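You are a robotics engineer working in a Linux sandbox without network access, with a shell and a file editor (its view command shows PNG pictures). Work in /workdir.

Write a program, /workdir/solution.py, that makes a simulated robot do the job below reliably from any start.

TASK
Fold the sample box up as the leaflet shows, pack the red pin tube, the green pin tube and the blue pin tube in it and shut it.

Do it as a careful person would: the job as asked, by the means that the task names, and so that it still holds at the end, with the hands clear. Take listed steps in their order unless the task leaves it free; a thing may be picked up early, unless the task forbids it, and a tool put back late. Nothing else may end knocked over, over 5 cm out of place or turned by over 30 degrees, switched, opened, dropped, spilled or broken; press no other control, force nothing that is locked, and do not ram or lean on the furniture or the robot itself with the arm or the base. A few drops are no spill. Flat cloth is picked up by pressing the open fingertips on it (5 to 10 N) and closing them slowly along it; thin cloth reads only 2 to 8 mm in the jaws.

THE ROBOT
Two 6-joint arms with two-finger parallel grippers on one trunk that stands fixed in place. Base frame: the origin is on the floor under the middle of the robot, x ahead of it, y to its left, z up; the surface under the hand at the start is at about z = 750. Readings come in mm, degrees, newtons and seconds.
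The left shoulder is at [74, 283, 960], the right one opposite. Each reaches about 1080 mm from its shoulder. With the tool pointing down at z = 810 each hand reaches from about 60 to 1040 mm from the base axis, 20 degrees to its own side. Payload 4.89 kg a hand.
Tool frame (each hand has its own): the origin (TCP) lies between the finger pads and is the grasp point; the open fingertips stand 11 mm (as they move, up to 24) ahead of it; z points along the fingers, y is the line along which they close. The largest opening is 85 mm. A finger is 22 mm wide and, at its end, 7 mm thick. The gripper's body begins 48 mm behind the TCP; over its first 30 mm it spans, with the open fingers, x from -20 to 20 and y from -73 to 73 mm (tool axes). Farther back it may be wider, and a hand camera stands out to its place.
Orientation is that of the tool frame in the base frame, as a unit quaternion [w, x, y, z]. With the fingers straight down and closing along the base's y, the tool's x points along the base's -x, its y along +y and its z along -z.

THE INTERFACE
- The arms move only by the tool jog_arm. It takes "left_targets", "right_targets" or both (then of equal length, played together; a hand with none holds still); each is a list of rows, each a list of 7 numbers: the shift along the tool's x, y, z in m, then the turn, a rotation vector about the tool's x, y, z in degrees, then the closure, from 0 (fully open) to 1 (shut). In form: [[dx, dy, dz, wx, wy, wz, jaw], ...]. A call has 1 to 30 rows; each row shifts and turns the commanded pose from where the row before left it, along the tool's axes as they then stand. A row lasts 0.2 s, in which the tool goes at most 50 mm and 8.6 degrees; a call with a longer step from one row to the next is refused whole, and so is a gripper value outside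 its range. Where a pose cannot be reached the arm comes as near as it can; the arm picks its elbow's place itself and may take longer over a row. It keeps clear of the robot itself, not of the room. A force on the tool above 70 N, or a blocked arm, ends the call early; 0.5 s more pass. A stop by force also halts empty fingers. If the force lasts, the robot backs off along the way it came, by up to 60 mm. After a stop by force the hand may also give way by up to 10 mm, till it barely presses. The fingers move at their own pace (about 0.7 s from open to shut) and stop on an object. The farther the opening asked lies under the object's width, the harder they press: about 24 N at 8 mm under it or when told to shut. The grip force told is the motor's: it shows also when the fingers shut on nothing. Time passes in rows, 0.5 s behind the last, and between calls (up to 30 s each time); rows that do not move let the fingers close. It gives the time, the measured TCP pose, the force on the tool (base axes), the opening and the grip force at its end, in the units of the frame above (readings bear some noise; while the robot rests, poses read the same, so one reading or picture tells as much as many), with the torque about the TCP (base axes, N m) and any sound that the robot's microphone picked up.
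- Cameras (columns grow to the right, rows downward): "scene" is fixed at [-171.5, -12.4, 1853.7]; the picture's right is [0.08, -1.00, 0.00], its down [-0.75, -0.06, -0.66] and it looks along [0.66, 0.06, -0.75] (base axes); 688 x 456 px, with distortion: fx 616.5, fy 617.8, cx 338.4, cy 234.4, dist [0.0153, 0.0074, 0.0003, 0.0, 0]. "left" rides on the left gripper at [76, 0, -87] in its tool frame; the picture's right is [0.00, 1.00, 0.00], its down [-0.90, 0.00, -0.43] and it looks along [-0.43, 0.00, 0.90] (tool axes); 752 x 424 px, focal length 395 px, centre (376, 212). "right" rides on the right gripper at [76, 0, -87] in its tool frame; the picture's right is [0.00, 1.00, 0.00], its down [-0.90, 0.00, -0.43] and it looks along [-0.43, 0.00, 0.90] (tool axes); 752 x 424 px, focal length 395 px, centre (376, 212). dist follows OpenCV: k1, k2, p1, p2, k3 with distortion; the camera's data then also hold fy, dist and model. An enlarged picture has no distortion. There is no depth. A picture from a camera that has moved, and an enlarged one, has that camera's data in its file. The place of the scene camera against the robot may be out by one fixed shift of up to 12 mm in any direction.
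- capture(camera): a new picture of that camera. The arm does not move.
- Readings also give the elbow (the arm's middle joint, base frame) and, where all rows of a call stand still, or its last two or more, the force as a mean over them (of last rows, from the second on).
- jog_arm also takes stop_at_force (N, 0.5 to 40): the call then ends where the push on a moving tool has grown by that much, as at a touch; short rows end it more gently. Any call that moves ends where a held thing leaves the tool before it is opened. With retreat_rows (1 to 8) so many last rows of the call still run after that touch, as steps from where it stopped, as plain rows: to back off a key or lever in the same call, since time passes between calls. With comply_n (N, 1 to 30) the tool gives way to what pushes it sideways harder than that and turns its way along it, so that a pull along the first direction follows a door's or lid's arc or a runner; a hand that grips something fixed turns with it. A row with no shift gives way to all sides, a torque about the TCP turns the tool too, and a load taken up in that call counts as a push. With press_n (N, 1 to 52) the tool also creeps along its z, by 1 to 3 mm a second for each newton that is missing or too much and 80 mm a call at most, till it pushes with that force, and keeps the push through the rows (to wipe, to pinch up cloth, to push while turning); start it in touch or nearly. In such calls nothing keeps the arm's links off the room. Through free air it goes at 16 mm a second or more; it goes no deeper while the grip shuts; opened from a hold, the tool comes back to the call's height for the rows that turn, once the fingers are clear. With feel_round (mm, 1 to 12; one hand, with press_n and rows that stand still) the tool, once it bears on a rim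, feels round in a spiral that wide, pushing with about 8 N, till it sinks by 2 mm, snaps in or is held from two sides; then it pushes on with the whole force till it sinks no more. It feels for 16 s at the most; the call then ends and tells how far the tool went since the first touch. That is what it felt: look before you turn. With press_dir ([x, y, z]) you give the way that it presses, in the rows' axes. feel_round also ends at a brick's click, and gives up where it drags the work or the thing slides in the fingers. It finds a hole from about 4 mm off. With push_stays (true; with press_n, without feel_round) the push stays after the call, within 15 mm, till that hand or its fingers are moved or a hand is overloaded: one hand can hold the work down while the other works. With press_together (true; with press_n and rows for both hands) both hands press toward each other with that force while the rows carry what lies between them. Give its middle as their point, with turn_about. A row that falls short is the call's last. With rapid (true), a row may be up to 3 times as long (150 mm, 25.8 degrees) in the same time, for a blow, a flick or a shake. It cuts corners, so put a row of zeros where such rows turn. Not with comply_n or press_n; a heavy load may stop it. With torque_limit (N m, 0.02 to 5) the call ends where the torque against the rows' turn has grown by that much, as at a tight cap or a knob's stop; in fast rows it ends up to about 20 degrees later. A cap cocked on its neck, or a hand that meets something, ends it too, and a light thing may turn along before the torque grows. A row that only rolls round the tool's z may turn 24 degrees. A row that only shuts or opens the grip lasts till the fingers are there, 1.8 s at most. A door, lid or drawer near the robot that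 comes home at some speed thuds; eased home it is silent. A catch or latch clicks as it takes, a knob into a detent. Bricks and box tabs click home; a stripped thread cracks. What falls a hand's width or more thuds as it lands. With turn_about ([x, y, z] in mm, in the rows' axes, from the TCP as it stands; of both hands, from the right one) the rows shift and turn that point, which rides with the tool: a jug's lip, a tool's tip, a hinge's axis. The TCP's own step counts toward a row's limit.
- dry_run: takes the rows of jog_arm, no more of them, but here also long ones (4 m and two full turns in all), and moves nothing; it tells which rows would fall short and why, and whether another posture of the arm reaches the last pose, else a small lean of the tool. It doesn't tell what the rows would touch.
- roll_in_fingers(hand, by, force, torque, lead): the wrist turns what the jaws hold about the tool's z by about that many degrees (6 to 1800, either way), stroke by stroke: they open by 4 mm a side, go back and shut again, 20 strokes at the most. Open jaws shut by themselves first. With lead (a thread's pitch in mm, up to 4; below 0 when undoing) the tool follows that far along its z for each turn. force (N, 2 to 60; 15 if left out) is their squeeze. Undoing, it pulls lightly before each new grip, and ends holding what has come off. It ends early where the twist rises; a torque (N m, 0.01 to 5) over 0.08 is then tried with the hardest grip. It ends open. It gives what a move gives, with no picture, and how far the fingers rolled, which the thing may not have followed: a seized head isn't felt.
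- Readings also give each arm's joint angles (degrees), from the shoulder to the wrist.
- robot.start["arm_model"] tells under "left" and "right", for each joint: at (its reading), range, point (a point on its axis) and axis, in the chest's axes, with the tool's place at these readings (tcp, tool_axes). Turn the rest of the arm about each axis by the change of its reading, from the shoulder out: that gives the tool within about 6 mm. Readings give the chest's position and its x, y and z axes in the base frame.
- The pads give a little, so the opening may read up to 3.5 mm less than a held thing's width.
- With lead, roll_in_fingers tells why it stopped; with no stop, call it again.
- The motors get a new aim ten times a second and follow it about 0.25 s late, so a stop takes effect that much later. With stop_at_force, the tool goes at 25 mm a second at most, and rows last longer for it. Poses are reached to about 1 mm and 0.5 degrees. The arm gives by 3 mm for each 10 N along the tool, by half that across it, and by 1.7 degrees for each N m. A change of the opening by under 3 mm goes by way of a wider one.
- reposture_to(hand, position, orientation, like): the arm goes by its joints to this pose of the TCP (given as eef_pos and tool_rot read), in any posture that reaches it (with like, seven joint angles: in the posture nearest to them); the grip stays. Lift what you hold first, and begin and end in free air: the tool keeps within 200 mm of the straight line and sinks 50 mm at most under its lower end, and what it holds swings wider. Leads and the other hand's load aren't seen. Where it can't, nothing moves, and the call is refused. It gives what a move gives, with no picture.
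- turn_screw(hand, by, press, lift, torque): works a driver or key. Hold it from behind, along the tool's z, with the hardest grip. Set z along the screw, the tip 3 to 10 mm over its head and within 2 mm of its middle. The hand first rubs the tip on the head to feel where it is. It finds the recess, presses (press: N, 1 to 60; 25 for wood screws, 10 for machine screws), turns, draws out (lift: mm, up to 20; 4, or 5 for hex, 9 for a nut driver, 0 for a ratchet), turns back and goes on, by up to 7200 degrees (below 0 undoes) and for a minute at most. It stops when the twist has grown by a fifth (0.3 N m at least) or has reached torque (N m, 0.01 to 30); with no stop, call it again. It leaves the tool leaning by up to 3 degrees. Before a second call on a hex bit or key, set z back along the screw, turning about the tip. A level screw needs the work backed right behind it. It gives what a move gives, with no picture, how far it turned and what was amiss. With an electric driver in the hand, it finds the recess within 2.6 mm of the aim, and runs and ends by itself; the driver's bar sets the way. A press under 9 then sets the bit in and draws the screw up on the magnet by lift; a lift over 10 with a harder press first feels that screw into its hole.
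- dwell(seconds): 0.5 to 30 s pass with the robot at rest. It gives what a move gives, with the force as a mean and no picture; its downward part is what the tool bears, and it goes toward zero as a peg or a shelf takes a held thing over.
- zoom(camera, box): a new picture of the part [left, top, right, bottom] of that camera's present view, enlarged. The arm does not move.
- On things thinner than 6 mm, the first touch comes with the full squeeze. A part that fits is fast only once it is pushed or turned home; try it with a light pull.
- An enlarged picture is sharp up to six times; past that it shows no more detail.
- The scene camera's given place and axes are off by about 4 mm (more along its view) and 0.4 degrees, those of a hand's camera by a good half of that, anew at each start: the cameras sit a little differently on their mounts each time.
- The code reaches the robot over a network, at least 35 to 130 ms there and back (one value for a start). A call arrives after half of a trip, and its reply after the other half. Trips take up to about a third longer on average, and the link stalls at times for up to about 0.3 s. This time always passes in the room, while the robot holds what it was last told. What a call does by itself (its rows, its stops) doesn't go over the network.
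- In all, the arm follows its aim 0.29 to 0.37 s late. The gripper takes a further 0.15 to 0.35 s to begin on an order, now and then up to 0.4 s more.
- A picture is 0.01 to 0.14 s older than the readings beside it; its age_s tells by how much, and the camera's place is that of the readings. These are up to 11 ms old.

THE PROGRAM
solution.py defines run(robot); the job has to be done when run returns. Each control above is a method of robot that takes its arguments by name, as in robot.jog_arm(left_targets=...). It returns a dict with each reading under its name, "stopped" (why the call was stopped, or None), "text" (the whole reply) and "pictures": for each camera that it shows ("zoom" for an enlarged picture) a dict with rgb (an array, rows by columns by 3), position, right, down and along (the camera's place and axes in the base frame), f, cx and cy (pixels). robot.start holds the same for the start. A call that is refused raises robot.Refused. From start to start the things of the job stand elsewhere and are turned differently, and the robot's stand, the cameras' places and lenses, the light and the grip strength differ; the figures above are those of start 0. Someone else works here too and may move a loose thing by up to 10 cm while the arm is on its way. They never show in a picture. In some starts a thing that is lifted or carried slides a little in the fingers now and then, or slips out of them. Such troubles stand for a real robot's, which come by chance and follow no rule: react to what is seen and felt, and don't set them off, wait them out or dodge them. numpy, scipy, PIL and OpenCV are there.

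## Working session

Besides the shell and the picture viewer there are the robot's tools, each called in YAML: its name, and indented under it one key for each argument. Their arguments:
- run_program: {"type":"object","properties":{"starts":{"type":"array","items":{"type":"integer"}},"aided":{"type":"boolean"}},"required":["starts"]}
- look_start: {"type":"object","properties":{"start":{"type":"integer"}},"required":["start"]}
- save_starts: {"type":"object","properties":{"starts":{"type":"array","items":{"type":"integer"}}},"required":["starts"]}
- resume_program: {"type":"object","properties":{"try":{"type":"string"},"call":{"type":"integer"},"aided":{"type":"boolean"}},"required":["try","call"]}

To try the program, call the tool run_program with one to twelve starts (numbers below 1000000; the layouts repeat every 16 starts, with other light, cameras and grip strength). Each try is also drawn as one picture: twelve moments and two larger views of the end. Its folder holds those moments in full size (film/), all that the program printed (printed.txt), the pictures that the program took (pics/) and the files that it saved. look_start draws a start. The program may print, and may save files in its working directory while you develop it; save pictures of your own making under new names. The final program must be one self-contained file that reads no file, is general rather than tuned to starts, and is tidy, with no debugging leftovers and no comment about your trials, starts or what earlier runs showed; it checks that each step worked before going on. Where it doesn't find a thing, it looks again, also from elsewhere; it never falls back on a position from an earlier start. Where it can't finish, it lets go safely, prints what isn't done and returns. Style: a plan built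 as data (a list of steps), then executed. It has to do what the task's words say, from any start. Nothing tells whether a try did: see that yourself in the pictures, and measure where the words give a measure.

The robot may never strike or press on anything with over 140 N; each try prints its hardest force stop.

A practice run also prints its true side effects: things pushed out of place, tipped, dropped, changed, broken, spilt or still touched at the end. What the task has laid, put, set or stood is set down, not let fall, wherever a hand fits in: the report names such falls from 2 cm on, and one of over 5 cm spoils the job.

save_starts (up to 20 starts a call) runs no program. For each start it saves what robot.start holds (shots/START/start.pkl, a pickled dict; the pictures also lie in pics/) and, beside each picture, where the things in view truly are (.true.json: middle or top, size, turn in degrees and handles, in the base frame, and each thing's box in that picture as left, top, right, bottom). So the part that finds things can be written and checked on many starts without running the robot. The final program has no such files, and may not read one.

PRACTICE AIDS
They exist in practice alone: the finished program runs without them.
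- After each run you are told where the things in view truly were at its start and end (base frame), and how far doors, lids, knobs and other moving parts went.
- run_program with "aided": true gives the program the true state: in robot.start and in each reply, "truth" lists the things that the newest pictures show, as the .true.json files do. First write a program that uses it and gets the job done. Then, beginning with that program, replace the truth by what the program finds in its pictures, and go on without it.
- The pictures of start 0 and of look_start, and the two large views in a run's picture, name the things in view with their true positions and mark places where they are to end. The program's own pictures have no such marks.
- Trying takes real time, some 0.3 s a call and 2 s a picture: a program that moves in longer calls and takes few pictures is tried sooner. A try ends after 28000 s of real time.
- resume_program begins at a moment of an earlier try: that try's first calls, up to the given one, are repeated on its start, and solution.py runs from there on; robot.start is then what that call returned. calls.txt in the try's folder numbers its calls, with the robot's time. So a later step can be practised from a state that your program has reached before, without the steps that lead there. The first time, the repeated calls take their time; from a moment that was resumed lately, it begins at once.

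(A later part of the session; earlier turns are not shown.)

```bash
cd /workdir; cat src/p3.py src/p4.py
```

```text
# ---------------------------------------------------------------- seeing

CAMERA = np.array([76.0, 0.0, -87.0])
COLOURS = ("red", "green", "blue")


def viewpoint(target, offset, behind):
    """Tool pose that puts the camera at target + offset, looking past the open fingers at the target."""
    axes = axes_of(-np.asarray(offset, float), np.array([*heading(behind), 0])) @ spin(Y_AXIS * 21)
    return with_point_at(np.add(target, offset), axes, CAMERA)


def sample(image, pixels):
    pixels = np.float32(pixels)
    values = cv2.remap(image, pixels.reshape(len(pixels), -1, 2), None, cv2.INTER_LINEAR)
    return values.reshape(pixels.shape[:-1] + image.shape[2:])


class Picture:
    """A hand camera's picture, balanced so that the table is grey."""

    def __init__(self, hand, data, mounts, spheres):
        self.hand, self.mounts = hand, mounts
        self.nominal = pose(data["position"], axes_of(data["along"], np.array(data["right"])))
        self.focal, self.centre = data["f"], np.array([data["cx"], data["cy"]]) - 0.5
        self.shape = data["rgb"].shape[:2]
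        self.free = np.zeros(self.shape, np.float32)
        self.free[2:-2, 2:-2] = 1
        for sphere, depth in zip(spheres, seen_from(self.nominal, spheres[:, :3])[:, 2]):
            if depth > sphere[3] + 20:
                u, v = self.project(sphere[:3])
                cv2.circle(self.free, (int(u), int(v)), int(self.focal * (sphere[3] + 2) / depth), 0, -1)
        rgb = cv2.GaussianBlur(np.float32(data["rgb"]), (0, 0), 0.6) + 6
        ratio = rgb[self.free > 0][::7]
        ratio = ratio / ratio[:, 1:2]
        warmth = ratio[:, 0] / ratio[:, 2]
        self.rgb = rgb / np.median(ratio[warmth < np.percentile(warmth, 45)], axis=0)
        red, green, blue = np.log(self.rgb).transpose(2, 0, 1)
        self.warmth, self.tint, self.light = red - blue, green - (red + blue) / 2, green
        self.card = np.clip((self.warmth - 0.1) / 0.2, 0, 1) * (self.tint > -0.03) * (self.tint < 0.2)
        contrast = cv2.morphologyEx(self.light, cv2.MORPH_GRADIENT, np.ones((3, 3), np.uint8))
        self.edges = np.clip((cv2.GaussianBlur(contrast, (0, 0), 0.8) - 0.06) / 0.3, 0, 1)

    @property
    def camera(self):
        mount = self.mounts[self.hand]
        return self.nominal @ pose(mount[:3], spin(mount[3:]))

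    def project(self, points):
        local = seen_from(self.camera, points)
        return self.focal * local[..., :2] / np.maximum(local[..., 2:], 20) + self.centre

    def on_plane(self, pixels, height):
        camera = self.camera
        rays = np.c_[(np.asarray(pixels, float) - self.centre) / self.focal, np.ones(len(pixels))] @ camera[:3, :3].T
        return camera[:3, 3] + rays * (height - camera[2, 3]) / np.minimum(rays[:, 2:], -0.05)

    def silhouette(self, faces):
        mask = np.zeros(self.shape, np.float32)
        corners = np.int32(self.project(np.vstack(faces)) * 16)
        for face in np.split(corners, np.cumsum([len(face) for face in faces])[:-1]):
            cv2.fillPoly(mask, [face], 1, cv2.LINE_8, 4)
        return mask


def table_grid(middle, half, cell):
    steps = np.arange(-half, half + cell / 2, cell)
    x, y = np.meshgrid(middle[0] + steps, middle[1] + steps, indexing="ij")
    return np.dstack([x, y, np.full(x.shape, TABLE + CARD)])


def search_box(pictures, box, radius):
    """Coarse place of a box with known folds: card inside its outline, none just outside."""
    cell, half = 5.0, 260
    grid = table_grid(box.middle, radius + half, cell)
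    maps = [sample((2 * p.card - 1) * p.free, p.project(grid)) for p in pictures]
    patches = [p.project(table_grid(box.middle, half, cell)) for p in pictures]
    found = []
    for yaw in range(-180, 180, 3):
        faces, score = box.centred(box.middle, yaw).faces(), 0
        for picture, seen, patch in zip(pictures, maps, patches):
            inside = sample(picture.silhouette(faces), patch)
            band = np.ones((9, 9), np.uint8)
            template = 2 * inside - cv2.dilate(inside, band) - 0.7 * cv2.erode(inside, band)
            score = score + cv2.matchTemplate(seen, template, cv2.TM_CCORR)
        i, j = np.unravel_index(score.argmax(), score.shape)
        found.append((score[i, j], yaw, box.middle[:2] + cell * np.array([i, j]) - radius))
    _, yaw, middle = max(found, key=lambda item: item[0])
    return box.centred(middle, yaw)


def match_outline(picture, box, span):
    """Pairs points of the box's outline with the card's edge in the picture.

    Returns the points (per panel, in the flat blank), the edge pixels, the outline's normals
    there, and how many points were in view.
    """
    mask, offsets = picture.silhouette(box.faces()), np.arange(-span - 2, span + 2.1, 0.5)
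    excess = np.float32(picture.rgb[..., 0] - picture.rgb[..., 2]) * (picture.tint > -0.05)
    points, pixels, directions, in_view = {}, [np.zeros((0, 2))], [np.zeros((0, 2))], 0
    for name, m in box.panel_poses().items():
        rim, outward = RIMS[name]
        at, ahead, out, over = picture.project(carried(m, [rim, rim + np.cross(UP, outward), rim + outward, rim + UP]))
        normal = (ahead - at)[:, ::-1] * (1, -1)
        normal *= (np.sign(((out - at) * normal).sum(1)) / (np.linalg.norm(normal, axis=1) + 1e-9))[:, None]
        face = np.sign(((over - at) * normal).sum(1))[:, None] * CARD / 2
        lines = (at + (over - at) * face)[:, None] + offsets[:, None] * normal[:, None]
        shown = (sample(mask, lines[:, offsets >= 1.5]).max(1) < 0.6) & (sample(picture.free, lines).min(1) > 0.9)
        profile, card = sample(excess, lines), sample(picture.card, lines)
        drop = (profile[:, 2:-6] - profile[:, 6:-2]) * (card[:, :-8] > 0.5) * (card[:, 8:] < 0.5)
        good = shown & (drop.max(1) > 8)
        weight = np.maximum(drop[good] - 0.6 * drop[good].max(1, keepdims=True), 0)
        pixels.append((lines[good, 4:-4] * weight[..., None]).sum(1) / weight.sum(1, keepdims=True))
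        points[name] = (rim + UP * face)[good]
        directions.append(normal[good])
        in_view += shown.sum()
    return points, np.vstack(pixels), np.vstack(directions), in_view


def refine_box(pictures, box, calibrate=False):
    """Fits place and folds to the card's outline. Returns the box and the share of its outline that fits.

    With calibrate, the cameras' places on their mounts are fitted too.
    """
    creases = [name for name, angle in box.angles.items() if angle]
    mounts, hands = pictures[0].mounts, list(SIGN) if calibrate else []
    prior = np.r_[box.place, [box.angles[name] for name in creases], np.zeros(6 * len(hands))]
    spread = np.r_[30, 30, 10, np.full(len(creases), 3.0), [1, 1, 1, 0.15, 0.15, 0.15] * len(hands)]

    def unpacked(values):
        mounts.update(zip(hands, values[3 + len(creases):].reshape(-1, 6)))
        return box.at(values[:3]).folded(dict(zip(creases, values[3:])))

    def misses(values):
        poses, parts = unpacked(values).panel_poses(), [(values - prior) / spread]
        for picture, (points, pixels, normals, _) in zip(pictures, matches):
            model = picture.project(np.vstack([carried(poses[name], p) for name, p in points.items()]))
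            parts.append(((model - pixels) * normals).sum(1))
        return np.concatenate(parts)

    values = prior
    for span in (10, 5, 3):
        matches = [match_outline(picture, unpacked(values), span) for picture in pictures]
        values = least_squares(misses, values, loss="cauchy", f_scale=span / 4, x_scale="jac", max_nfev=15).x
    fitting = (abs(misses(values)[len(prior):]) < 1.5).sum()
    return box.at(unpacked(values).place), fitting / max(60, sum(match[3] for match in matches))


def agreement(picture, box):
    """How well a box explains a picture: plain card on its faces and contrast along its visible cut edges."""
    camera, nearest, gains = picture.camera, np.zeros(picture.shape, np.float32), np.zeros(picture.shape, np.float32)
    for name, m in box.panel_poses().items():
        corners = picture.project(PANELS[name].outline @ m[:3, :2].T + m[:3, 3])
        low, high = (np.clip(p, 0, picture.shape[::-1]).astype(int) for p in (corners.min(0) - 3, corners.max(0) + 4))
        if min(high - low) < 1:
            continue
        window = np.s_[low[1]:high[1], low[0]:high[0]]
        kind = np.zeros((high - low)[::-1], np.uint8)
        cv2.fillPoly(kind, [np.int32((corners - low) * 16)], 1, cv2.LINE_8, 4)
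        cv2.polylines(kind, list(np.int32((picture.project(carried(m, CUTS[name])) - low) * 16)), False, 2, 2, shift=4)
        plane = camera[:3, :3].T @ m[:3, 2] / (m[:3, 2] @ (m - camera)[:3, 3] + 1e-6)
        rows, columns = ((i - centre) / picture.focal for i, centre in zip(np.ogrid[window], picture.centre[::-1]))
        nearness = plane[0] * columns + plane[1] * rows + plane[2] + 1e-5 * kind
        shown = (kind > 0) & (nearness > nearest[window])
        card, edges = picture.card[window], picture.edges[window]
        np.copyto(gains[window], np.where(kind == 1, 2 * card - 1 - 1.5 * edges, card + 4 * edges - 2), where=shown)
        np.copyto(nearest[window], nearness, where=shown)
    return float((gains * picture.free).sum())


def likeliest(pictures, boxes):
    return max(boxes, key=lambda box: sum(agreement(picture, box) for picture in pictures))


def fit_folds(pictures, box, touched):
    """The box with the touched creases, and those next to them, folded as the pictures show them."""
    ranges = {"front wall": [{"front wall": wall, "wall top": 0.4 * bend, "inner wall": 0.6 * bend}
                             for wall in range(0, 91, 9) for bend in (*range(0, 131, 13), 180)],
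              "back wall": [{"back wall": wall, "lid": lid} for wall in range(0, 91, 9) for lid in range(0, 100, 9)],
              "wall top": [], "inner wall": [], "lid": []}
    creases = [name for name, panel in PANELS.items() if name in touched or panel.parent in touched]
    for name in creases:
        options = ranges.get(name, [{name: angle} for angle in range(-16, 130, 4)])
        box = likeliest(pictures, [box, *map(box.folded, options)])
    creases += sorted({PANELS[name].parent for name in touched} - {"base", *creases})
    for step, name in itertools.product((6, 6, 3, 3, 1.5), creases):
        countered = [()] + [(child,) for child in creases if PANELS[child].parent == name and child in ranges]
        options = [{name: box.angles[name] + turn, **{child: box.angles[child] - 1.3 * turn for child in children}}
                   for turn in (-step, step) for children in countered]
        box = likeliest(pictures, [box, *map(box.folded, options)])
    return box


def fit_lid(pictures, box):
    """The box with its lid where the print on it lines up in two pictures, or None if it does so nowhere."""
    grid = np.array([[(x, y, -CARD / 2) for x in range(-84, 85, 2)] for y in range(102, 191, 2)])

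    def likeness(guess):
        patches = [sample(p.light, p.project(carried(guess.panel_poses()["lid"], grid))) for p in pictures]
        a, b = ((cv2.GaussianBlur(patch, (0, 0), 1) - cv2.GaussianBlur(patch, (0, 0), 3)).ravel() for patch in patches)
        return 2 * a @ b / (a @ a + b @ b + 1e-5 * len(a))

    guesses = [box.folded({"back wall": 87, "lid": lid, "flap": 87}) for lid in range(70, 103)]
    best = max(guesses, key=likeness)
    return best if likeness(best) > 0.55 else None


class Leaflet:
    """The leaflet's stand. Its frame has x along the foot, to the robot's left, and y over the free table."""

    DEPTH, HEIGHT = 195.0, 270.0

    def __init__(self, ends, start):
        self.frame = planar(*ends.mean(0), bearing(ends[1] - ends[0]), TABLE)
        self.half = np.linalg.norm(ends[1] - ends[0]) / 2
        if seen_from(self.frame, start)[1] < 0:
            self.frame = self.frame @ ROLLS[1]

    def clearance(self, spheres):
        """From the stand, taken as a wedge, and from the wall that may be right behind it."""
        x, y, z = seen_from(self.frame, spheres[:, :3]).T
        front = np.maximum((y * self.HEIGHT + z * self.DEPTH) / np.hypot(self.HEIGHT, self.DEPTH), z - self.HEIGHT)
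        stand = np.hypot(np.maximum(front, 0), np.maximum(abs(x) - self.half, 0))
        return (np.minimum(stand, y + self.DEPTH - 20) - spheres[:, 3]).min()


def find_leaflet(pictures, box):
    """The foot is the white edge that all views put at the same place on the table and that faces the box."""
    cell = 3.0
    grid = table_grid(box.middle, 660, cell)
    white, views = 0, 0
    for picture in pictures:
        on_card = (picture.silhouette(box.faces()) * picture.free) > 0
        if on_card.sum() < 500:
            continue
        bright = picture.light > np.median(picture.light[on_card]) + 0.08
        paper = np.float32(bright & (abs(picture.warmth) < 0.16))
        pixels = picture.project(grid)
        white = white + sample(paper * picture.free, pixels)
        views = views + sample(picture.free, pixels)
    agreed = np.uint8((white > 0.65 * views) & (views > 1.5))
    agreed = cv2.morphologyEx(agreed, cv2.MORPH_CLOSE, np.ones((3, 3), np.uint8))
    bare = np.float32((white < 0.35 * views) & (views > 0.5))
    edge = np.argwhere(agreed > cv2.erode(agreed, np.ones((3, 3), np.uint8)))
    if len(edge) < 50:
        return None
    offsets = grid[edge[:, 0], edge[:, 1], :2] - box.middle[:2]
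    foot = offsets[:0]
    for direction in range(-180, 180):
        normal = heading(direction)
        near = offsets[sample(bare, (edge - 3 * normal)[:, ::-1]) > 0.9]
        counts = np.histogram(near @ normal, np.arange(120, 520, 2.0))[0]
        line = near[abs(near @ normal - 121 - 2 * np.convolve(counts, np.ones(3), "same").argmax()) < 4]
        foot = max(foot, line, key=len)
    if len(foot) * cell < 200:
        return None
    along = np.linalg.svd(foot - foot.mean(0), full_matrices=False)[2][0]
    spots = np.sort((foot - foot.mean(0)) @ along)
    spots = max(np.split(spots, np.flatnonzero(np.diff(spots) > 60) + 1), key=len)
    return Leaflet(box.middle[:2] + foot.mean(0) + np.outer(spots[[0, -1]], along), box.middle)


def tube_mask(picture, colour):
    red, green, blue = np.log(picture.rgb).transpose(2, 0, 1)
    lead = {"red": red - green - 0.2, "green": green - np.maximum(red, blue) + 0.1, "blue": blue - red - 0.1}[colour]
    if colour == "blue":
        lead = lead * (blue > green + 0.1)
    return np.uint8(lead > 0.27)


def find_tube(picture, colour, floor=TABLE):
    """A tube's frame on the floor under its middle, x toward the coloured half, and a cost for the sighting."""
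    mask = cv2.morphologyEx(tube_mask(picture, colour), cv2.MORPH_CLOSE, np.ones((5, 5), np.uint8))
    blobs = cv2.findContours(mask, cv2.RETR_EXTERNAL, cv2.CHAIN_APPROX_NONE)[0]
    blobs = sorted((blob[:, 0] for blob in blobs if cv2.contourArea(blob) > 12), key=len, reverse=True)
    if not blobs:
        return None
    flats = [picture.on_plane(blob, floor + 0.75 * TUBE_WIDTH)[:, :2] for blob in blobs]
    near = [np.linalg.norm(flat.mean(0) - flats[0].mean(0)) < np.ptp(SLEEVE[0]) for flat in flats]
    rim, flat = (np.vstack(list(itertools.compress(parts, near))) for parts in (blobs, flats))
    if sample(picture.free, rim).min() < 0.9:
        return None
    sleeve = np.array(list(itertools.product(*SLEEVE)))
    directions, eye = heading(np.arange(0, 360, 6)), picture.camera[:3, 3]
    extent, pixel = (rim @ directions).max(0), np.linalg.norm(eye - (*flat.mean(0), floor)) / picture.focal

    def misses(place):
        frame = planar(*place, z=floor)
        on_near_face = sleeve[:, 1] * (seen_from(frame, eye)[1] - sleeve[:, 1]) > 0
        shown = sleeve[on_near_face | (sleeve[:, 0] > 0) | (sleeve[:, 2] > 0)]
        miss = (picture.project(carried(frame, shown)) @ directions).max(0) - extent
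        return miss - np.clip(miss.mean(), 0, 1.5)

    def streaks(fit):
        """How plainly the bare half, with its pin, shows as streaks along the tube."""
        strip = [[(x, y, TUBE_WIDTH / 2) for y in np.arange(-9, 9.1, 1.5)] for x in range(-66, -14, 3)]
        steps = np.diff(sample(picture.light, picture.project(carried(planar(*fit.x, z=floor), strip))), axis=1)
        return abs(np.median(steps, axis=0)).sum()

    axis = np.linalg.svd(flat - flat.mean(0), full_matrices=False)[2][0]
    worse, fit = sorted((least_squares(misses, [*(flat.mean(0) - way * sleeve[:, 0].mean()), bearing(way)])
                         for way in (axis, -axis)), key=streaks)
    error = np.sqrt(np.mean(fit.fun ** 2)) * pixel
    if error > 3:
        return None
    return planar(*fit.x, z=floor), pixel + error + 0.2 / (streaks(fit) - streaks(worse) + 0.01)
# ---------------------------------------------------------------- strokes
# Fold paths are drawn in a hinge frame's (x, z) plane. A lean tips the wrist outward, along +x.

# One hand pins the card at one of the spots, aiming press mm too deep. The other, in one of the rolls, follows
# the legs (paths), waits for dwell seconds and takes the way back. After that the creases should stand as in folds.
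Stroke = namedtuple("Stroke", "legs back spots press folds dwell rolls", defaults=(0, ROLLS))

DOWN = axes_of(-UP, X_AXIS)
FRONT, BACK = PANELS["front wall"].hinge, PANELS["back wall"].hinge
RIDGE = -HALF_WIDTH + WALL_TOP / 2
BASE_SPOTS = [(x * half, y, CARD) for y, half in ((15, 45), (35, 45), (46, 25)) for x in (0, -1, 1)]
STRADDLE = 76.0


def on_card(*legs):
    """A point on the outer face of a chain of panels, each given as (length, fold)."""
    point, angle = np.array([0, CARD / 2]), 0
    for length, fold in legs:
        angle += fold
        point = point + length * heading(angle)
    return point + CARD / 2 * heading(angle - 90)


def standing(point, axes):
    """A shut hand with its tip over the point and its lowest corner at the point's height."""
    return with_point_at(point - UP * (TIP_CORNERS @ axes[2]).min(), axes, TIP)


def nudge(point, lean):
    """A shut hand with the leading corner of its tip at the point."""
    axes = axes_of(leaning(0, lean), X_AXIS)
    return with_point_at((point[0], 0, point[1]), axes, TIP - FINGER_HALF_WIDTH * X_AXIS), 0.0


def astride(point, lean, gap, out=0.0):
    """An open hand, closing across the crease, with the leading finger's tip at the point."""
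    axes = axes_of(leaning(0, lean), Y_AXIS)
    return with_point_at((point[0], 0, point[1]), axes, (0, -gap / 2 - out, tip_length(gap))), gap


def panel_length(name):
    return seen_from(PANELS[name].hinge, RIMS[name][0])[:, 0].max()


def pin_spots(name):
    """Spots on the parent panel that are in line with a push on this panel."""
    distances = {"side": (136, 120), "wing": (122, 105), "flap": (72,)}[name.split()[-1]]
    return carried(PANELS[name].hinge, [(-distance, 0, CARD) for distance in distances])


def prise(length, attempt, onward=()):
    """Legs that press on a flat panel's edge and take it up by friction, in two bites, and push on from there."""
    radius, legs = length - 7.5 - min(attempt, 2), []
    for angles in ((3, 6, 9, 12, 16, 20, 25, 30, 36, 42), (3, 7, 12, 18, 24, 30, 36, 42, 48, 54)):
        push = [(length + 7, 8)] + [(length + 7, 0)] * 3 + [(x, 0) for x in (length + 2, length - 3, radius, radius)]
        lift = [on_card((radius, angle)) for angle in (0, 0, *angles, angles[-1])]
        legs += [push, lift + [(length + 7, lift[-1][1])]]
    legs[-1][-1:-1] = onward
    return [[nudge(point, -1) for point in leg] for leg in legs]


def sweep(length, first, top, lean=10):
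    """Carries a panel's raised edge round on the finger's face."""
    shaft, points = heading(90 - lean), []
    for angle in (*np.arange(first, top, 9), top):
        point = on_card((length, angle)) - 6.5 * shaft if angle < 90 - lean else on_card((length - 6.5, angle))
        lowest = 2 * FINGER_HALF_WIDTH * shaft[0] + 0.5
        points.append(np.array([point[0] - np.interp(angle, (40, 80), (3, 1)), max(point[1], lowest)]))
    return [nudge(p, lean) for p in [points[0] + (11, 0), points[0] + (3, 0)] + points]


def crease(name, now, top, dwell, rest, attempt):
    """Overfolds a panel to top, so that it springs back to rest."""
    length, hinge = panel_length(name), PANELS[name].hinge
    legs = prise(length, attempt) * int(now < 22) + [sweep(length, np.clip(now - 20, 15, 50), top)]
    back = sweep(length, rest - 30, top)[-2::-1]
    return Stroke([placed(leg, hinge) for leg in legs], placed(back, hinge), pin_spots(name), 16, {name: rest}, dwell)


def swing_ear(name, top):
    """Leads an ear of a standing side round into the tray."""
    sx, sy = np.sign(PANELS[name].hinge[:2, 3])

    def directions(angle):
        cos, sin = heading(angle)
        return np.array([-sx * sin, sy * cos, 0]), np.array([sx * cos, sy * sin, 0])

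    def behind_ear(angle):
        along, out = directions(angle)
        axes = axes_of(-0.14 * out - UP, directions(top)[1])
        root = np.array([HALF_LENGTH * sx, PANELS[name].hinge[1, 3], np.interp(angle, (0, 60), (8, 12))])
        return standing(root + 36 * along + (CARD / 2 + (TIP_CORNERS @ axes.T @ -out).max()) * out, axes), 0.0

    spots = [(-40 * sx, y, CARD) for y in (0, 25, -25)] + [(0, -25 * sy, CARD)]
    return Stroke([[behind_ear(angle) for angle in (*np.arange(-45, top, 10), top, top, top)]],
                  [behind_ear(angle) for angle in np.linspace(top - 15, 60, 7)], spots, 6, {name: 84}, 1)


def straighten(name, inward):
    """Pushes a side upright again once its ears are in."""
    path = placed([nudge((x, 22), -1) for x in (25, 12, -inward, -inward)], PANELS[name].hinge)
    return Stroke([path], path[::-1], pin_spots(name), 10, {name: 85}, 5)


def raise_front_wall(wall, bend, attempt):
    """Takes up the inner wall, creases it, and lifts the front wall by it."""
    level = [(x, 23) for x in (12, 7, 2, -2, -2, -2)]  # a level push keeps the wall top flat
    legs = prise(INNER_WALL, attempt, level) * int(2 * wall + bend < 22) + [sweep(INNER_WALL, 15, 100)]
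    legs = [placed(leg, PANELS["inner wall"].hinge) for leg in legs]
    arc = [nudge(on_card((51, angle)), min(angle - 30, 30)) for angle in np.linspace(45, 88 + 4 * attempt, 10)]
    legs[-1] += placed(arc, FRONT)
    return Stroke(legs, placed([arc[-3], nudge((30, 48), 30), nudge((55, 48), 30)], FRONT), BASE_SPOTS, 17,
                  {"front wall": 35, "wall top": 15, "inner wall": 35}, 4)


def spanning(lead, rear):
    """An open hand with a fingertip at each of two points."""
    return astride(lead, -bearing(rear - lead), np.linalg.norm(rear - lead))


def roll_front_wall(wall, bend):
    """The rear finger stands the creased wall up and backs it while the other rolls the inner wall down."""
    def backing(rear, gap, lean):
        return spanning(rear + gap * heading(180 - lean), rear)

    if bend < 68:  # the leading finger lifts the wall by its inner wall
        arc = [np.array([75, 37])] + [on_card(leg) for leg in np.linspace((52, 45), (60, 102), 12)]
        path = [astride(lead, np.interp(lead[1], (37, 58), (33, 60)), 40) for lead in arc]
    else:  # the inner wall is hooked over already, and the leading finger passes above it
        arc = [on_card((26, angle)) for angle in np.linspace(max(wall - 8, 25), 87, 10)]
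        arc = [np.array([62, arc[0][1]])] + arc
        path = [backing(rear, 68, np.interp(rear[1], (10, 22), (42, 60))) for rear in arc]
        path += [backing(arc[-1], gap, 60) for gap in (68, 62, 56, 50, 45, 40, 40)]
    leads = [(-18, 60), (-21, 56), (-23, 52), (-24, 48), *np.linspace((-24, 44), (-20, 11), 12)]
    path += [spanning(np.array(lead), np.array([1.5, np.interp(lead[1], (11, 60), (11, 27))])) for lead in leads]
    rear = np.array([1.5, 11])
    path += [backing(rear, gap, 0) for gap in (21, 21, 21, 18, 15, 12)] + [astride((-WALL_TOP / 2, 12), 0, 0)] * 9
    back = [backing(rear + (0, 3), gap, 0) for gap in (12, 12, 20, 30, 40, 50, 50, 50)]
    off_centre = FRONT @ planar(0, 25)
    return Stroke([placed(path, off_centre)], placed(back, off_centre), BASE_SPOTS, 16,
                  {"front wall": 90, "wall top": 90, "inner wall": 90}, rolls=ROLLS[:1])


def on_lid(wall, lid, distance):
    return on_card((WALL, wall), (distance, lid))


def on_flap(wall, lid, flap, distance):
    return on_card((WALL, wall), (LID, lid), (distance, flap))


def raise_lid():
    """Gets under the creased flap and stands the back wall up by it."""
    folds = [(wall, np.interp(wall, (0, 12, 60), (0, 13, 30))) for wall in (2, *range(6, 91, 6))] + [(90, 36), (90, 42)]
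    points = [(170, 10), (150, 10), (144, 10)] + [on_flap(*fold, 62, 8) - 2 * heading(sum(fold)) for fold in folds]
    path = placed([nudge(p, 22) for p in points], BACK)
    return Stroke([path], path[:-12:-1], [(0, RIDGE, RIM)], 12, {"back wall": 46, "lid": 19}, 1)


def tip_lid(wall, lid, distance):
    """The leading finger of a wide open hand against the raised lid."""
    lean, normal = 32, heading(wall + lid - 90)
    bulk = max((out * heading(-lean) - back * heading(90 - lean)) @ normal for out, back in FINGER_PROFILE)
    return astride(on_lid(wall, lid, distance) + bulk * normal, lean, STRADDLE)


def straddle_lid(ajar, behind=-1.0):
    """One finger backs the back wall while the other holds the lid so many degrees from shut."""
    rear = np.array([behind, 30])
    front = min((on_lid(89, 91 - ajar, distance) for distance in np.arange(50, 80, 0.1)),
                key=lambda point: abs(np.linalg.norm(point - rear) - STRADDLE))
    return astride(front, -bearing(rear - front), STRADDLE)


def bring_lid_over():
    stages = ((40, 15, 85), (50, 22, 85), (62, 28, 85), (75, 32, 75), (85, 34, 70), (90, 36, 70))
    return Stroke([placed([tip_lid(*stage) for stage in stages], BACK)], [], [(0, RIDGE, RIM)], 10,
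                  {"back wall": 90, "lid": 42})


def bend_flap(ajar, flap, shift=(0, 0)):
    """A shut hand, coming from the front, against the flap of the lid that is held ajar."""
    x, z = on_flap(89, 91 - ajar, flap, 19) + shift
    return placed([nudge((-x, z), 15)], ROLLS[1])[0]


def leaning_poses(spots, tilts):
    for spot, azimuth, tilt, sign in itertools.product(spots, range(0, 360, 20), tilts, (1, -1)):
        z = leaning(azimuth, tilt)
        yield standing(np.array(spot, float), axes_of(z, sign * cross(z, UP))), tilt
```

```bash
cd /workdir; sed -n 1,370p src/p5.py
```

```text
# ---------------------------------------------------------------- the job

SURVEYS = ({"left": (640, 260, 1220), "right": (430, -130, 1220)},
           {"left": (480, 120, 1250), "right": (560, -330, 1230)},
           {"left": (620, 450, 1230), "right": (640, -60, 1200)})
# Points of the box that one of the named hands has to reach, and the greatest yaw that suits the wrists.
Needs = namedtuple("Needs", "points yaw")
TRAY_REACH = Needs(((["right"], 40, 30), (["left"], 150, -80), (["left"], 150, 90)), -15)
LID_REACH = Needs(((["right"], 60, 150), (["left"], 0, 320), (["left", "right"], 190, 155)), 10)
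FINGER_ROOM = np.array([(0, -168, 0), (163, 0, 0), (-163, 0, 0)])
TUBE_LINE = np.linspace((-TUBE_LENGTH / 2, 0, 0), (TUBE_LENGTH / 2, 0, 0), 17)
TUBE_GRIP = with_point_at(UP * 7, DOWN, TIP)
CARRY = RIM + 6
# A tube is lowered at the first y, where the fingers have room, and slid to the second.
LANES = {"red": (31, 33), "green": (-3, 9), "blue": (-22, -21)}
WORK_DEPTH = 420.0
LEAFLET_SKEW = 7.0  # how far the leaflet's foot may be out of line with the table's edges
LEAST_SPARE = 5.0

Cast = namedtuple("Cast", "score worker roll hold")


def distance_between(a, b):
    return np.linalg.norm(a[:3, 3] - b[:3, 3])


def displacement(a, b):
    """How far the corners of a box have moved."""
    corners = RIMS["base"][0]
    return np.linalg.norm(carried(a.frame, corners) - carried(b.frame, corners), axis=1).max()


class Bench:
    """What is known of the scene, and how to move and look about in it."""

    def __init__(self, robot):
        self.robot, self.arms = robot, Arms(robot)
        self.mounts = {hand: np.zeros(6) for hand in SIGN}
        self.box, self.leaflet, self.tubes = None, None, {}
        self.table = None  # points, in the leaflet's frame, at which the table is known to be
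        self.box_seen = False
        self.touched = {}  # creases that were worked on since the last look, with their folds before
        self.engaged = set()

    # moving

    def spare(self, hand, path):
        """The least spare to the arm's limits and to the leaflet along a path, and the spheres it sweeps."""
        postures = [posture(hand, m, gap) for m, gap in path]
        spheres = np.vstack([p.spheres for p in postures])
        if abs(np.diff([p.roll for p in postures])).max(initial=0) > 120:
            return -np.inf, spheres
        room = self.leaflet.clearance(spheres) if self.leaflet else np.inf
        return min(room, *(p.margin for p in postures)), spheres

    def freedom(self, hand, path):
        spare, spheres = self.spare(hand, path)
        return min(spare, clearance(spheres, self.arms.spheres(OTHER[hand])))

    def best_roll(self, hand, path):
        return max(ROLLS, key=lambda roll: self.freedom(hand, placed(path, np.eye(4), roll)))

    def safe_height(self):
        return max(TABLE + RIM, self.box.points()[:, 2].max() if self.box else 0) + 55

    def route(self, hand, goal, gap, height):
        """The first roomy way up, across and down, else the least tight one, and the room that it leaves."""
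        start, options = self.arms.aim[hand], []
        ends = self.freedom(hand, [(start, self.arms.gap[hand])]), self.freedom(hand, [(goal, gap)])
        for via, rise in itertools.product(([], [ASIDE[hand]]), (0, 90, 180, 270)):
            first, last = (lifted(m, max(0, height + rise - m[2, 3])) for m in (start, goal))
            corners = [first] + via + [last, goal]
            way = [m for a, b in zip(corners, corners[1:]) for m in glide(hand, a, b)]
            path = [(m, self.arms.gap[hand]) for m in glide(hand, start, first)] + [(m, gap) for m in [first] + way]
            room = self.freedom(hand, path)
            if room > min(-10, ends[0] - 5) and not self.arms.would_meet(hand, path):
                options.append((path, room))
                if room > min(30, *ends) - 5:
                    break
        return max(options, key=lambda option: option[1], default=(None, -np.inf))

    def go(self, hand, goal, gap, height=None, carrying=False):
        """Travels through free air. An idle hand that is in the way steps aside first."""
        if np.allclose(self.arms.aim[hand], goal, atol=0.02, rtol=0.004) and gap == self.arms.gap[hand]:
            return
        height = height or self.safe_height()
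        self.engaged.add(hand)
        path, room = self.route(hand, goal, gap, height)
        if room < 15 and OTHER[hand] not in self.engaged:
            with suppress(Trouble):
                self.step_aside(OTHER[hand])
            path, room = self.route(hand, goal, gap, height)
        self.engaged.discard(hand)
        if not path:
            raise Trouble(f"no free way for the {hand} hand")
        if not self.arms.move({hand: path + path[-1:] * 2}, 25 if carrying else 48, carrying=carrying):
            raise Trouble(f"the {hand} hand was stopped on its way: {self.arms.reading['stopped']}")
        self.arms.settle(hand)

    def step_aside(self, hand):
        self.go(hand, ASIDE[hand], OPEN)

    def land(self, hand, goal, gap, hover=40):
        """Travels to above the goal and feels its way down."""
        self.go(hand, lifted(goal, hover), gap)
        if distance_between(self.arms.aim[hand], lifted(goal, hover)) > 10:
            raise Trouble(f"the {hand} hand fell short")
        self.engaged.add(hand)
        if not self.arms.move({hand: [(goal, gap)]}, 5, stop_at_force=8):
            raise Trouble(f"the {hand} hand met something on its way down")

    def follow(self, paths, step=8, turn=8):
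        if not self.arms.move(paths, step, turn):
            raise Trouble(f"a stroke was stopped: {self.arms.reading['stopped']}")

    def press(self, hand, touch, depth):
        self.land(hand, lifted(touch, 8), 0)
        self.follow({hand: [(lifted(touch, -depth), 0)] * 2}, 5)
        if abs(self.arms.force(hand)[2]) < 0.5 * depth:
            raise Trouble(f"the {hand} hand found nothing to press on")

    def release(self, hand, height=35):
        self.arms.shift(hand, UP * height, 12)
        self.engaged.discard(hand)

    # looking

    def picture(self, hand):
        spheres = np.vstack([self.arms.spheres(side) for side in SIGN])
        return Picture(hand, self.robot.capture(camera=hand)["pictures"][hand], self.mounts, spheres)

    def vantage(self, hand, obstacles, swing=0):
        """A pose from which the hand's camera sees the box past the other arm."""
        target = (self.box.middle + self.box.frame[:3, 3]) / 2

        def merit(turn):
            offset = np.array([*(230 * heading(180 - 56 * SIGN[hand] + turn)), 400])
            m = viewpoint(target, offset, 180)
            spare, spheres = self.spare(hand, [(m, OPEN)])
            sight = np.c_[target + np.outer((0.4, 0.6, 0.8), offset), np.zeros(3)]
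            room = min(spare, clearance(spheres, obstacles) - 15, 20)
            return 5 * room + min(clearance(sight, obstacles), 90) - 0.3 * abs(turn - swing), m

        return max(map(merit, range(-100, 101, 20)), key=lambda item: item[0])[1]

    def expect(self, folds):
        """Notes how creases should stand after a move; the next look finds out how they do."""
        self.touched = {**{name: self.box.angles[name] for name in folds}, **self.touched}
        self.box = self.box.folded(folds)

    def locate(self, pictures):
        """Updates the box's place and folds. Returns whether its outline fits the pictures."""
        guesses = [self.box] + [self.box.folded(self.touched)] * bool(self.touched)
        for radius in (0, 150):
            boxes = [refine_box(pictures, search_box(pictures, box, radius) if radius else box)[0] for box in guesses]
            shut = fit_lid(pictures, boxes[0]) if self.box.angles["lid"] > 60 else None
            box = likeliest(pictures, boxes)
            for _ in range(3):
                before, (box, share) = box, refine_box(pictures, shut or fit_folds(pictures, box, self.touched))
                if displacement(before, box) < 3:
                    break
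            if share >= 0.6:
                self.box, self.touched = box, {}
                return True
        return False

    def spot_tubes(self, pictures):
        for colour in COLOURS:
            sightings = [sighting for sighting in (find_tube(p, colour) for p in pictures) if sighting]
            if sightings and min(cost for _, cost in sightings) < 5.5:
                self.tubes[colour] = min(sightings, key=lambda sighting: sighting[1])[0]

    def look(self):
        """Looks at the box with both hands, from elsewhere too if it is not recognised."""
        self.box_seen = False
        for swing in (0, 40, -40):
            views = {"left": self.vantage("left", posture("right", ASIDE["right"]).spheres, swing)}
            views["right"] = self.vantage("right", posture("left", views["left"], OPEN).spheres, swing)
            for hand in sorted(SIGN, key=lambda hand: -self.freedom(hand, [(views[hand], OPEN)])):
                self.go(hand, views[hand], OPEN)
            for hand in SIGN:
                self.go(hand, views[hand], OPEN)
            pictures = [self.picture(hand) for hand in SIGN]
            if self.locate(pictures):
                self.box_seen = True
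                return pictures
        raise Trouble("the box is not recognised")

    def overview(self, attempt):
        for hand, position in SURVEYS[attempt % len(SURVEYS)].items():
            self.go(hand, pose(position, axes_of(-UP, -X_AXIS)), OPEN)
        return [self.picture(hand) for hand in SIGN]

    def survey(self, attempt):
        """Finds the blank, the leaflet and the tubes, and calibrates the cameras on the blank."""
        pictures = self.overview(attempt)
        rough = search_box(pictures, FLAT.at((700, 50, 0)), 350)
        self.box = refine_box(pictures, rough)[0]
        for hand, way in itertools.product(SIGN, (-1, 1)):
            toward = bearing(SHOULDER[hand] - self.box.middle)
            views = [viewpoint(self.box.middle, (*(back * heading(toward) + 90 * heading(behind)), 380), behind)
                     for behind in toward + way * np.arange(75, 0, -15) for back in (70, 140, 210)]
            self.step_aside(OTHER[hand])
            self.go(hand, max(views, key=lambda m: min(self.freedom(hand, [(m, OPEN)]), 15)), OPEN)
            pictures.append(self.picture(hand))
        self.box = refine_box(pictures, self.box, calibrate=True)[0]
        pictures += self.look()
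        self.box = refine_box(pictures, self.box, calibrate=True)[0]
        self.leaflet = find_leaflet(pictures, self.box)
        self.spot_tubes(pictures)
        if self.leaflet:
            foot = [(x * self.leaflet.half, -self.leaflet.DEPTH / 2, 0) for x in (-1, 1)]
            self.table = np.vstack([foot, seen_from(self.leaflet.frame, self.things())])[:, :2]

    def things(self):
        return np.vstack([self.box.points()] + [carried(tube, TUBE_LINE) for tube in self.tubes.values()])

    def feel_table(self, attempt):
        """Touches the table to learn how far it reaches toward the robot and to the right."""
        things, right = cKDTree(seen_from(self.leaflet.frame, self.things())), self.table[:, 0].min()
        stretches = [((right + 70, WORK_DEPTH, 0), (-40, WORK_DEPTH, 0), -Y_AXIS),
                     ((40, WORK_DEPTH, 0), (180, WORK_DEPTH, 0), -Y_AXIS),
                     ((right - 70, 180, 0), (right - 70, 300, 0), X_AXIS)]
        for first, last, inward in stretches:
            for retreat in (0, 30, 60, 90):
                spots = np.linspace(first, last, 12) + retreat * inward
                spot = spots[things.query(spots)[0].clip(0, 45).argmax()]
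                sure = (spot + FINGER_HALF_WIDTH * inward)[:2]
                if self.on_table(sure) or things.query(spot)[0] < 30:
                    break
                if self.touches(carried(self.leaflet.frame, spot)):
                    self.table = np.vstack([self.table, sure])
                    break

    def touches(self, point):
        touch = standing(point, axes_of(-UP, -X_AXIS))
        hand = max(SIGN, key=lambda side: posture(side, touch).margin)
        self.land(hand, lifted(touch, 8), 0)
        stopped = not self.arms.move({hand: [(lifted(touch, -10), 0)] * 2}, 3, stop_at_force=5)
        self.release(hand)
        return stopped

    def on_table(self, points, margin=0):
        """Whether points in the leaflet's frame are surely that far inside the table's edges."""
        normals = heading(np.add.outer((0, 90, 180, 270), np.linspace(-LEAFLET_SKEW, LEAFLET_SKEW, 5)).ravel())
        return (points @ normals <= (self.table @ normals).max(0) - margin).all(-1)

    def surveyed(self):
        return self.box_seen and self.table is not None and len(self.tubes) == len(COLOURS)


class Job(Bench):
    """The actions of the plan and their checks."""

    def __init__(self, robot):
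        super().__init__(robot)
        self.sides = ("left side", "right side")
        self.packed, self.carrying = {}, False

    def angle(self, *names):
        return sum(self.box.angles[name] for name in names)

    # two-handed strokes

    def cast(self, stroke):
        """Chooses the working hand, its roll and the pinning hand's pose that leave the most room."""
        frame, height = self.box.frame, self.safe_height()
        card = np.vstack([self.box.raised_points(), self.box.folded(stroke.folds).raised_points()])
        holds = [(frame @ m, tilt) for m, tilt in leaning_poses(stroke.spots, (15, 27, 40))]
        holds = [(m, tilt) for m, tilt in holds if hand_distance(lifted(m, 10 * (m[2, 3] > TABLE + RIM)), card) > 7.5]
        path = placed(some(sum(stroke.legs[:-1], [])[:4:3] + stroke.legs[-1], 14) + stroke.back[-1:], frame)
        above = [(lifted(m, max(0, height - m[2, 3])), gap) for m, gap in (path[0], path[-1])]
        best = Cast(-np.inf, None, None, None)
        for worker in SIGN:
            pins = [(m, tilt, *self.spare(OTHER[worker], [(m, 0), (lifted(m, 70), 0)])) for m, tilt in holds]
            for roll in stroke.rolls:
                spare, swept = self.spare(worker, placed(above[:1] + path + above[1:], np.eye(4), roll))
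                for hold, tilt, hold_spare, spheres in pins:
                    if min(spare, hold_spare) > LEAST_SPARE:
                        room = clearance(spheres[:len(spheres) // 2], swept)
                        score = min(room, 40) + min(room, 5) + 0.3 * min(spare, hold_spare, 30) - 0.3 * tilt
                        if room > -8 and score > best.score:
                            best = Cast(score, worker, roll, hold)
        return best

    def pin(self, stroke):
        """Pins the box, makes sure of its place, and brings the other hand to the start of the stroke."""
        _, worker, roll, hold = self.cast(stroke)
        if worker is None:
            raise Trouble("the fold is out of reach")
        view = self.vantage(worker, posture(OTHER[worker], hold).spheres)
        self.go(worker, view, OPEN)
        self.press(OTHER[worker], hold, stroke.press)
        self.go(worker, view, OPEN)
        seen = self.confirm(worker)
        if displacement(seen, self.box) > 2:
            self.box = seen
        start, gap = placed(stroke.legs[0], self.box.frame, roll)[0]
        self.land(worker, start, gap, 25)
        return worker, roll

    def confirm(self, hand):
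        """The box as the hand's camera sees it, which must be near to where it was."""
        box, share = refine_box([self.picture(hand)], self.box)
        if share < 0.5 or displacement(box, self.box) > 10:
            raise Trouble("the box is not where it was")
        return box

    def draw(self, stroke, worker, roll):
        """Follows the legs of a stroke. The box goes along as far as the pinning hand gives way."""
        self.expect(stroke.folds)
        for leg in stroke.legs:
            before = carried(self.arms.measured(OTHER[worker]), TIP)
            self.follow({worker: placed(leg, self.box.frame, roll)})
            give = carried(self.arms.measured(OTHER[worker]), TIP) - before
            self.box = self.box.at(self.box.place + give * (1, 1, 0))

    def perform(self, stroke):
        worker, roll = self.pin(stroke)
        self.draw(stroke, worker, roll)
        if stroke.dwell:
            self.arms.wait(stroke.dwell)
        if stroke.back:
            self.follow({worker: placed(stroke.back, self.box.frame, roll)}, 15)
        self.go(worker, self.vantage(worker, self.arms.spheres(OTHER[worker])), OPEN)
        self.release(OTHER[worker])

    def side_stroke(self, name, attempt=0):
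        return crease(name, self.angle(name), 148 + 8 * attempt * (self.angle(name) > 50), 15, 83, attempt)

    def fold_side(self, index, attempt):
        if index == attempt == 0:
            self.sides = sorted(self.sides, key=lambda name: -self.cast(self.side_stroke(name)).score)
        self.clear_away(carried(self.box.frame @ PANELS[self.sides[index]].hinge, [(45, 0, 0), (67, 0, 0)]))
        self.perform(self.side_stroke(self.sides[index], attempt))

    def fold_ear(self, name, attempt):
        self.perform(swing_ear(name, min(175, (155 if "front" in name else 170) + 10 * attempt)))

    def front_wall(self):
        return self.angle("front wall"), self.angle("wall top", "inner wall")

    def lock_front_wall(self, attempt):
        """Rolls the wall over and pinches it; the tabs click home as the other hand presses on its ridge."""
        stroke = roll_front_wall(*self.front_wall())
        worker, roll = self.pin(stroke)
        holder = OTHER[worker]
        if attempt == 0:
            self.arms.clicks = 0
        self.draw(stroke, worker, roll)
        self.arms.wait(1)
        if self.arms.opening(worker) < 5 * CARD:
            self.release(holder)
            self.press(holder, self.ridge_pose(holder), 22)
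            for gap in (8, 0, 8, 12):
                if self.arms.clicks < 2:
                    self.arms.grip(worker, gap)
                    self.arms.wait(1)
            self.release(holder, 40)
            self.step_aside(holder)
        self.follow({worker: placed(stroke.back, self.box.frame, roll)})
        self.release(worker, 70)
        self.release(holder)

    def is_locked(self):
        return self.arms.clicks > 0 and sum(self.front_wall()) > 250

    def ridge_pose(self, hand):
        """Where a hand presses on an end of the rolled wall, leaning away from the other one."""
        def merit(m):
```

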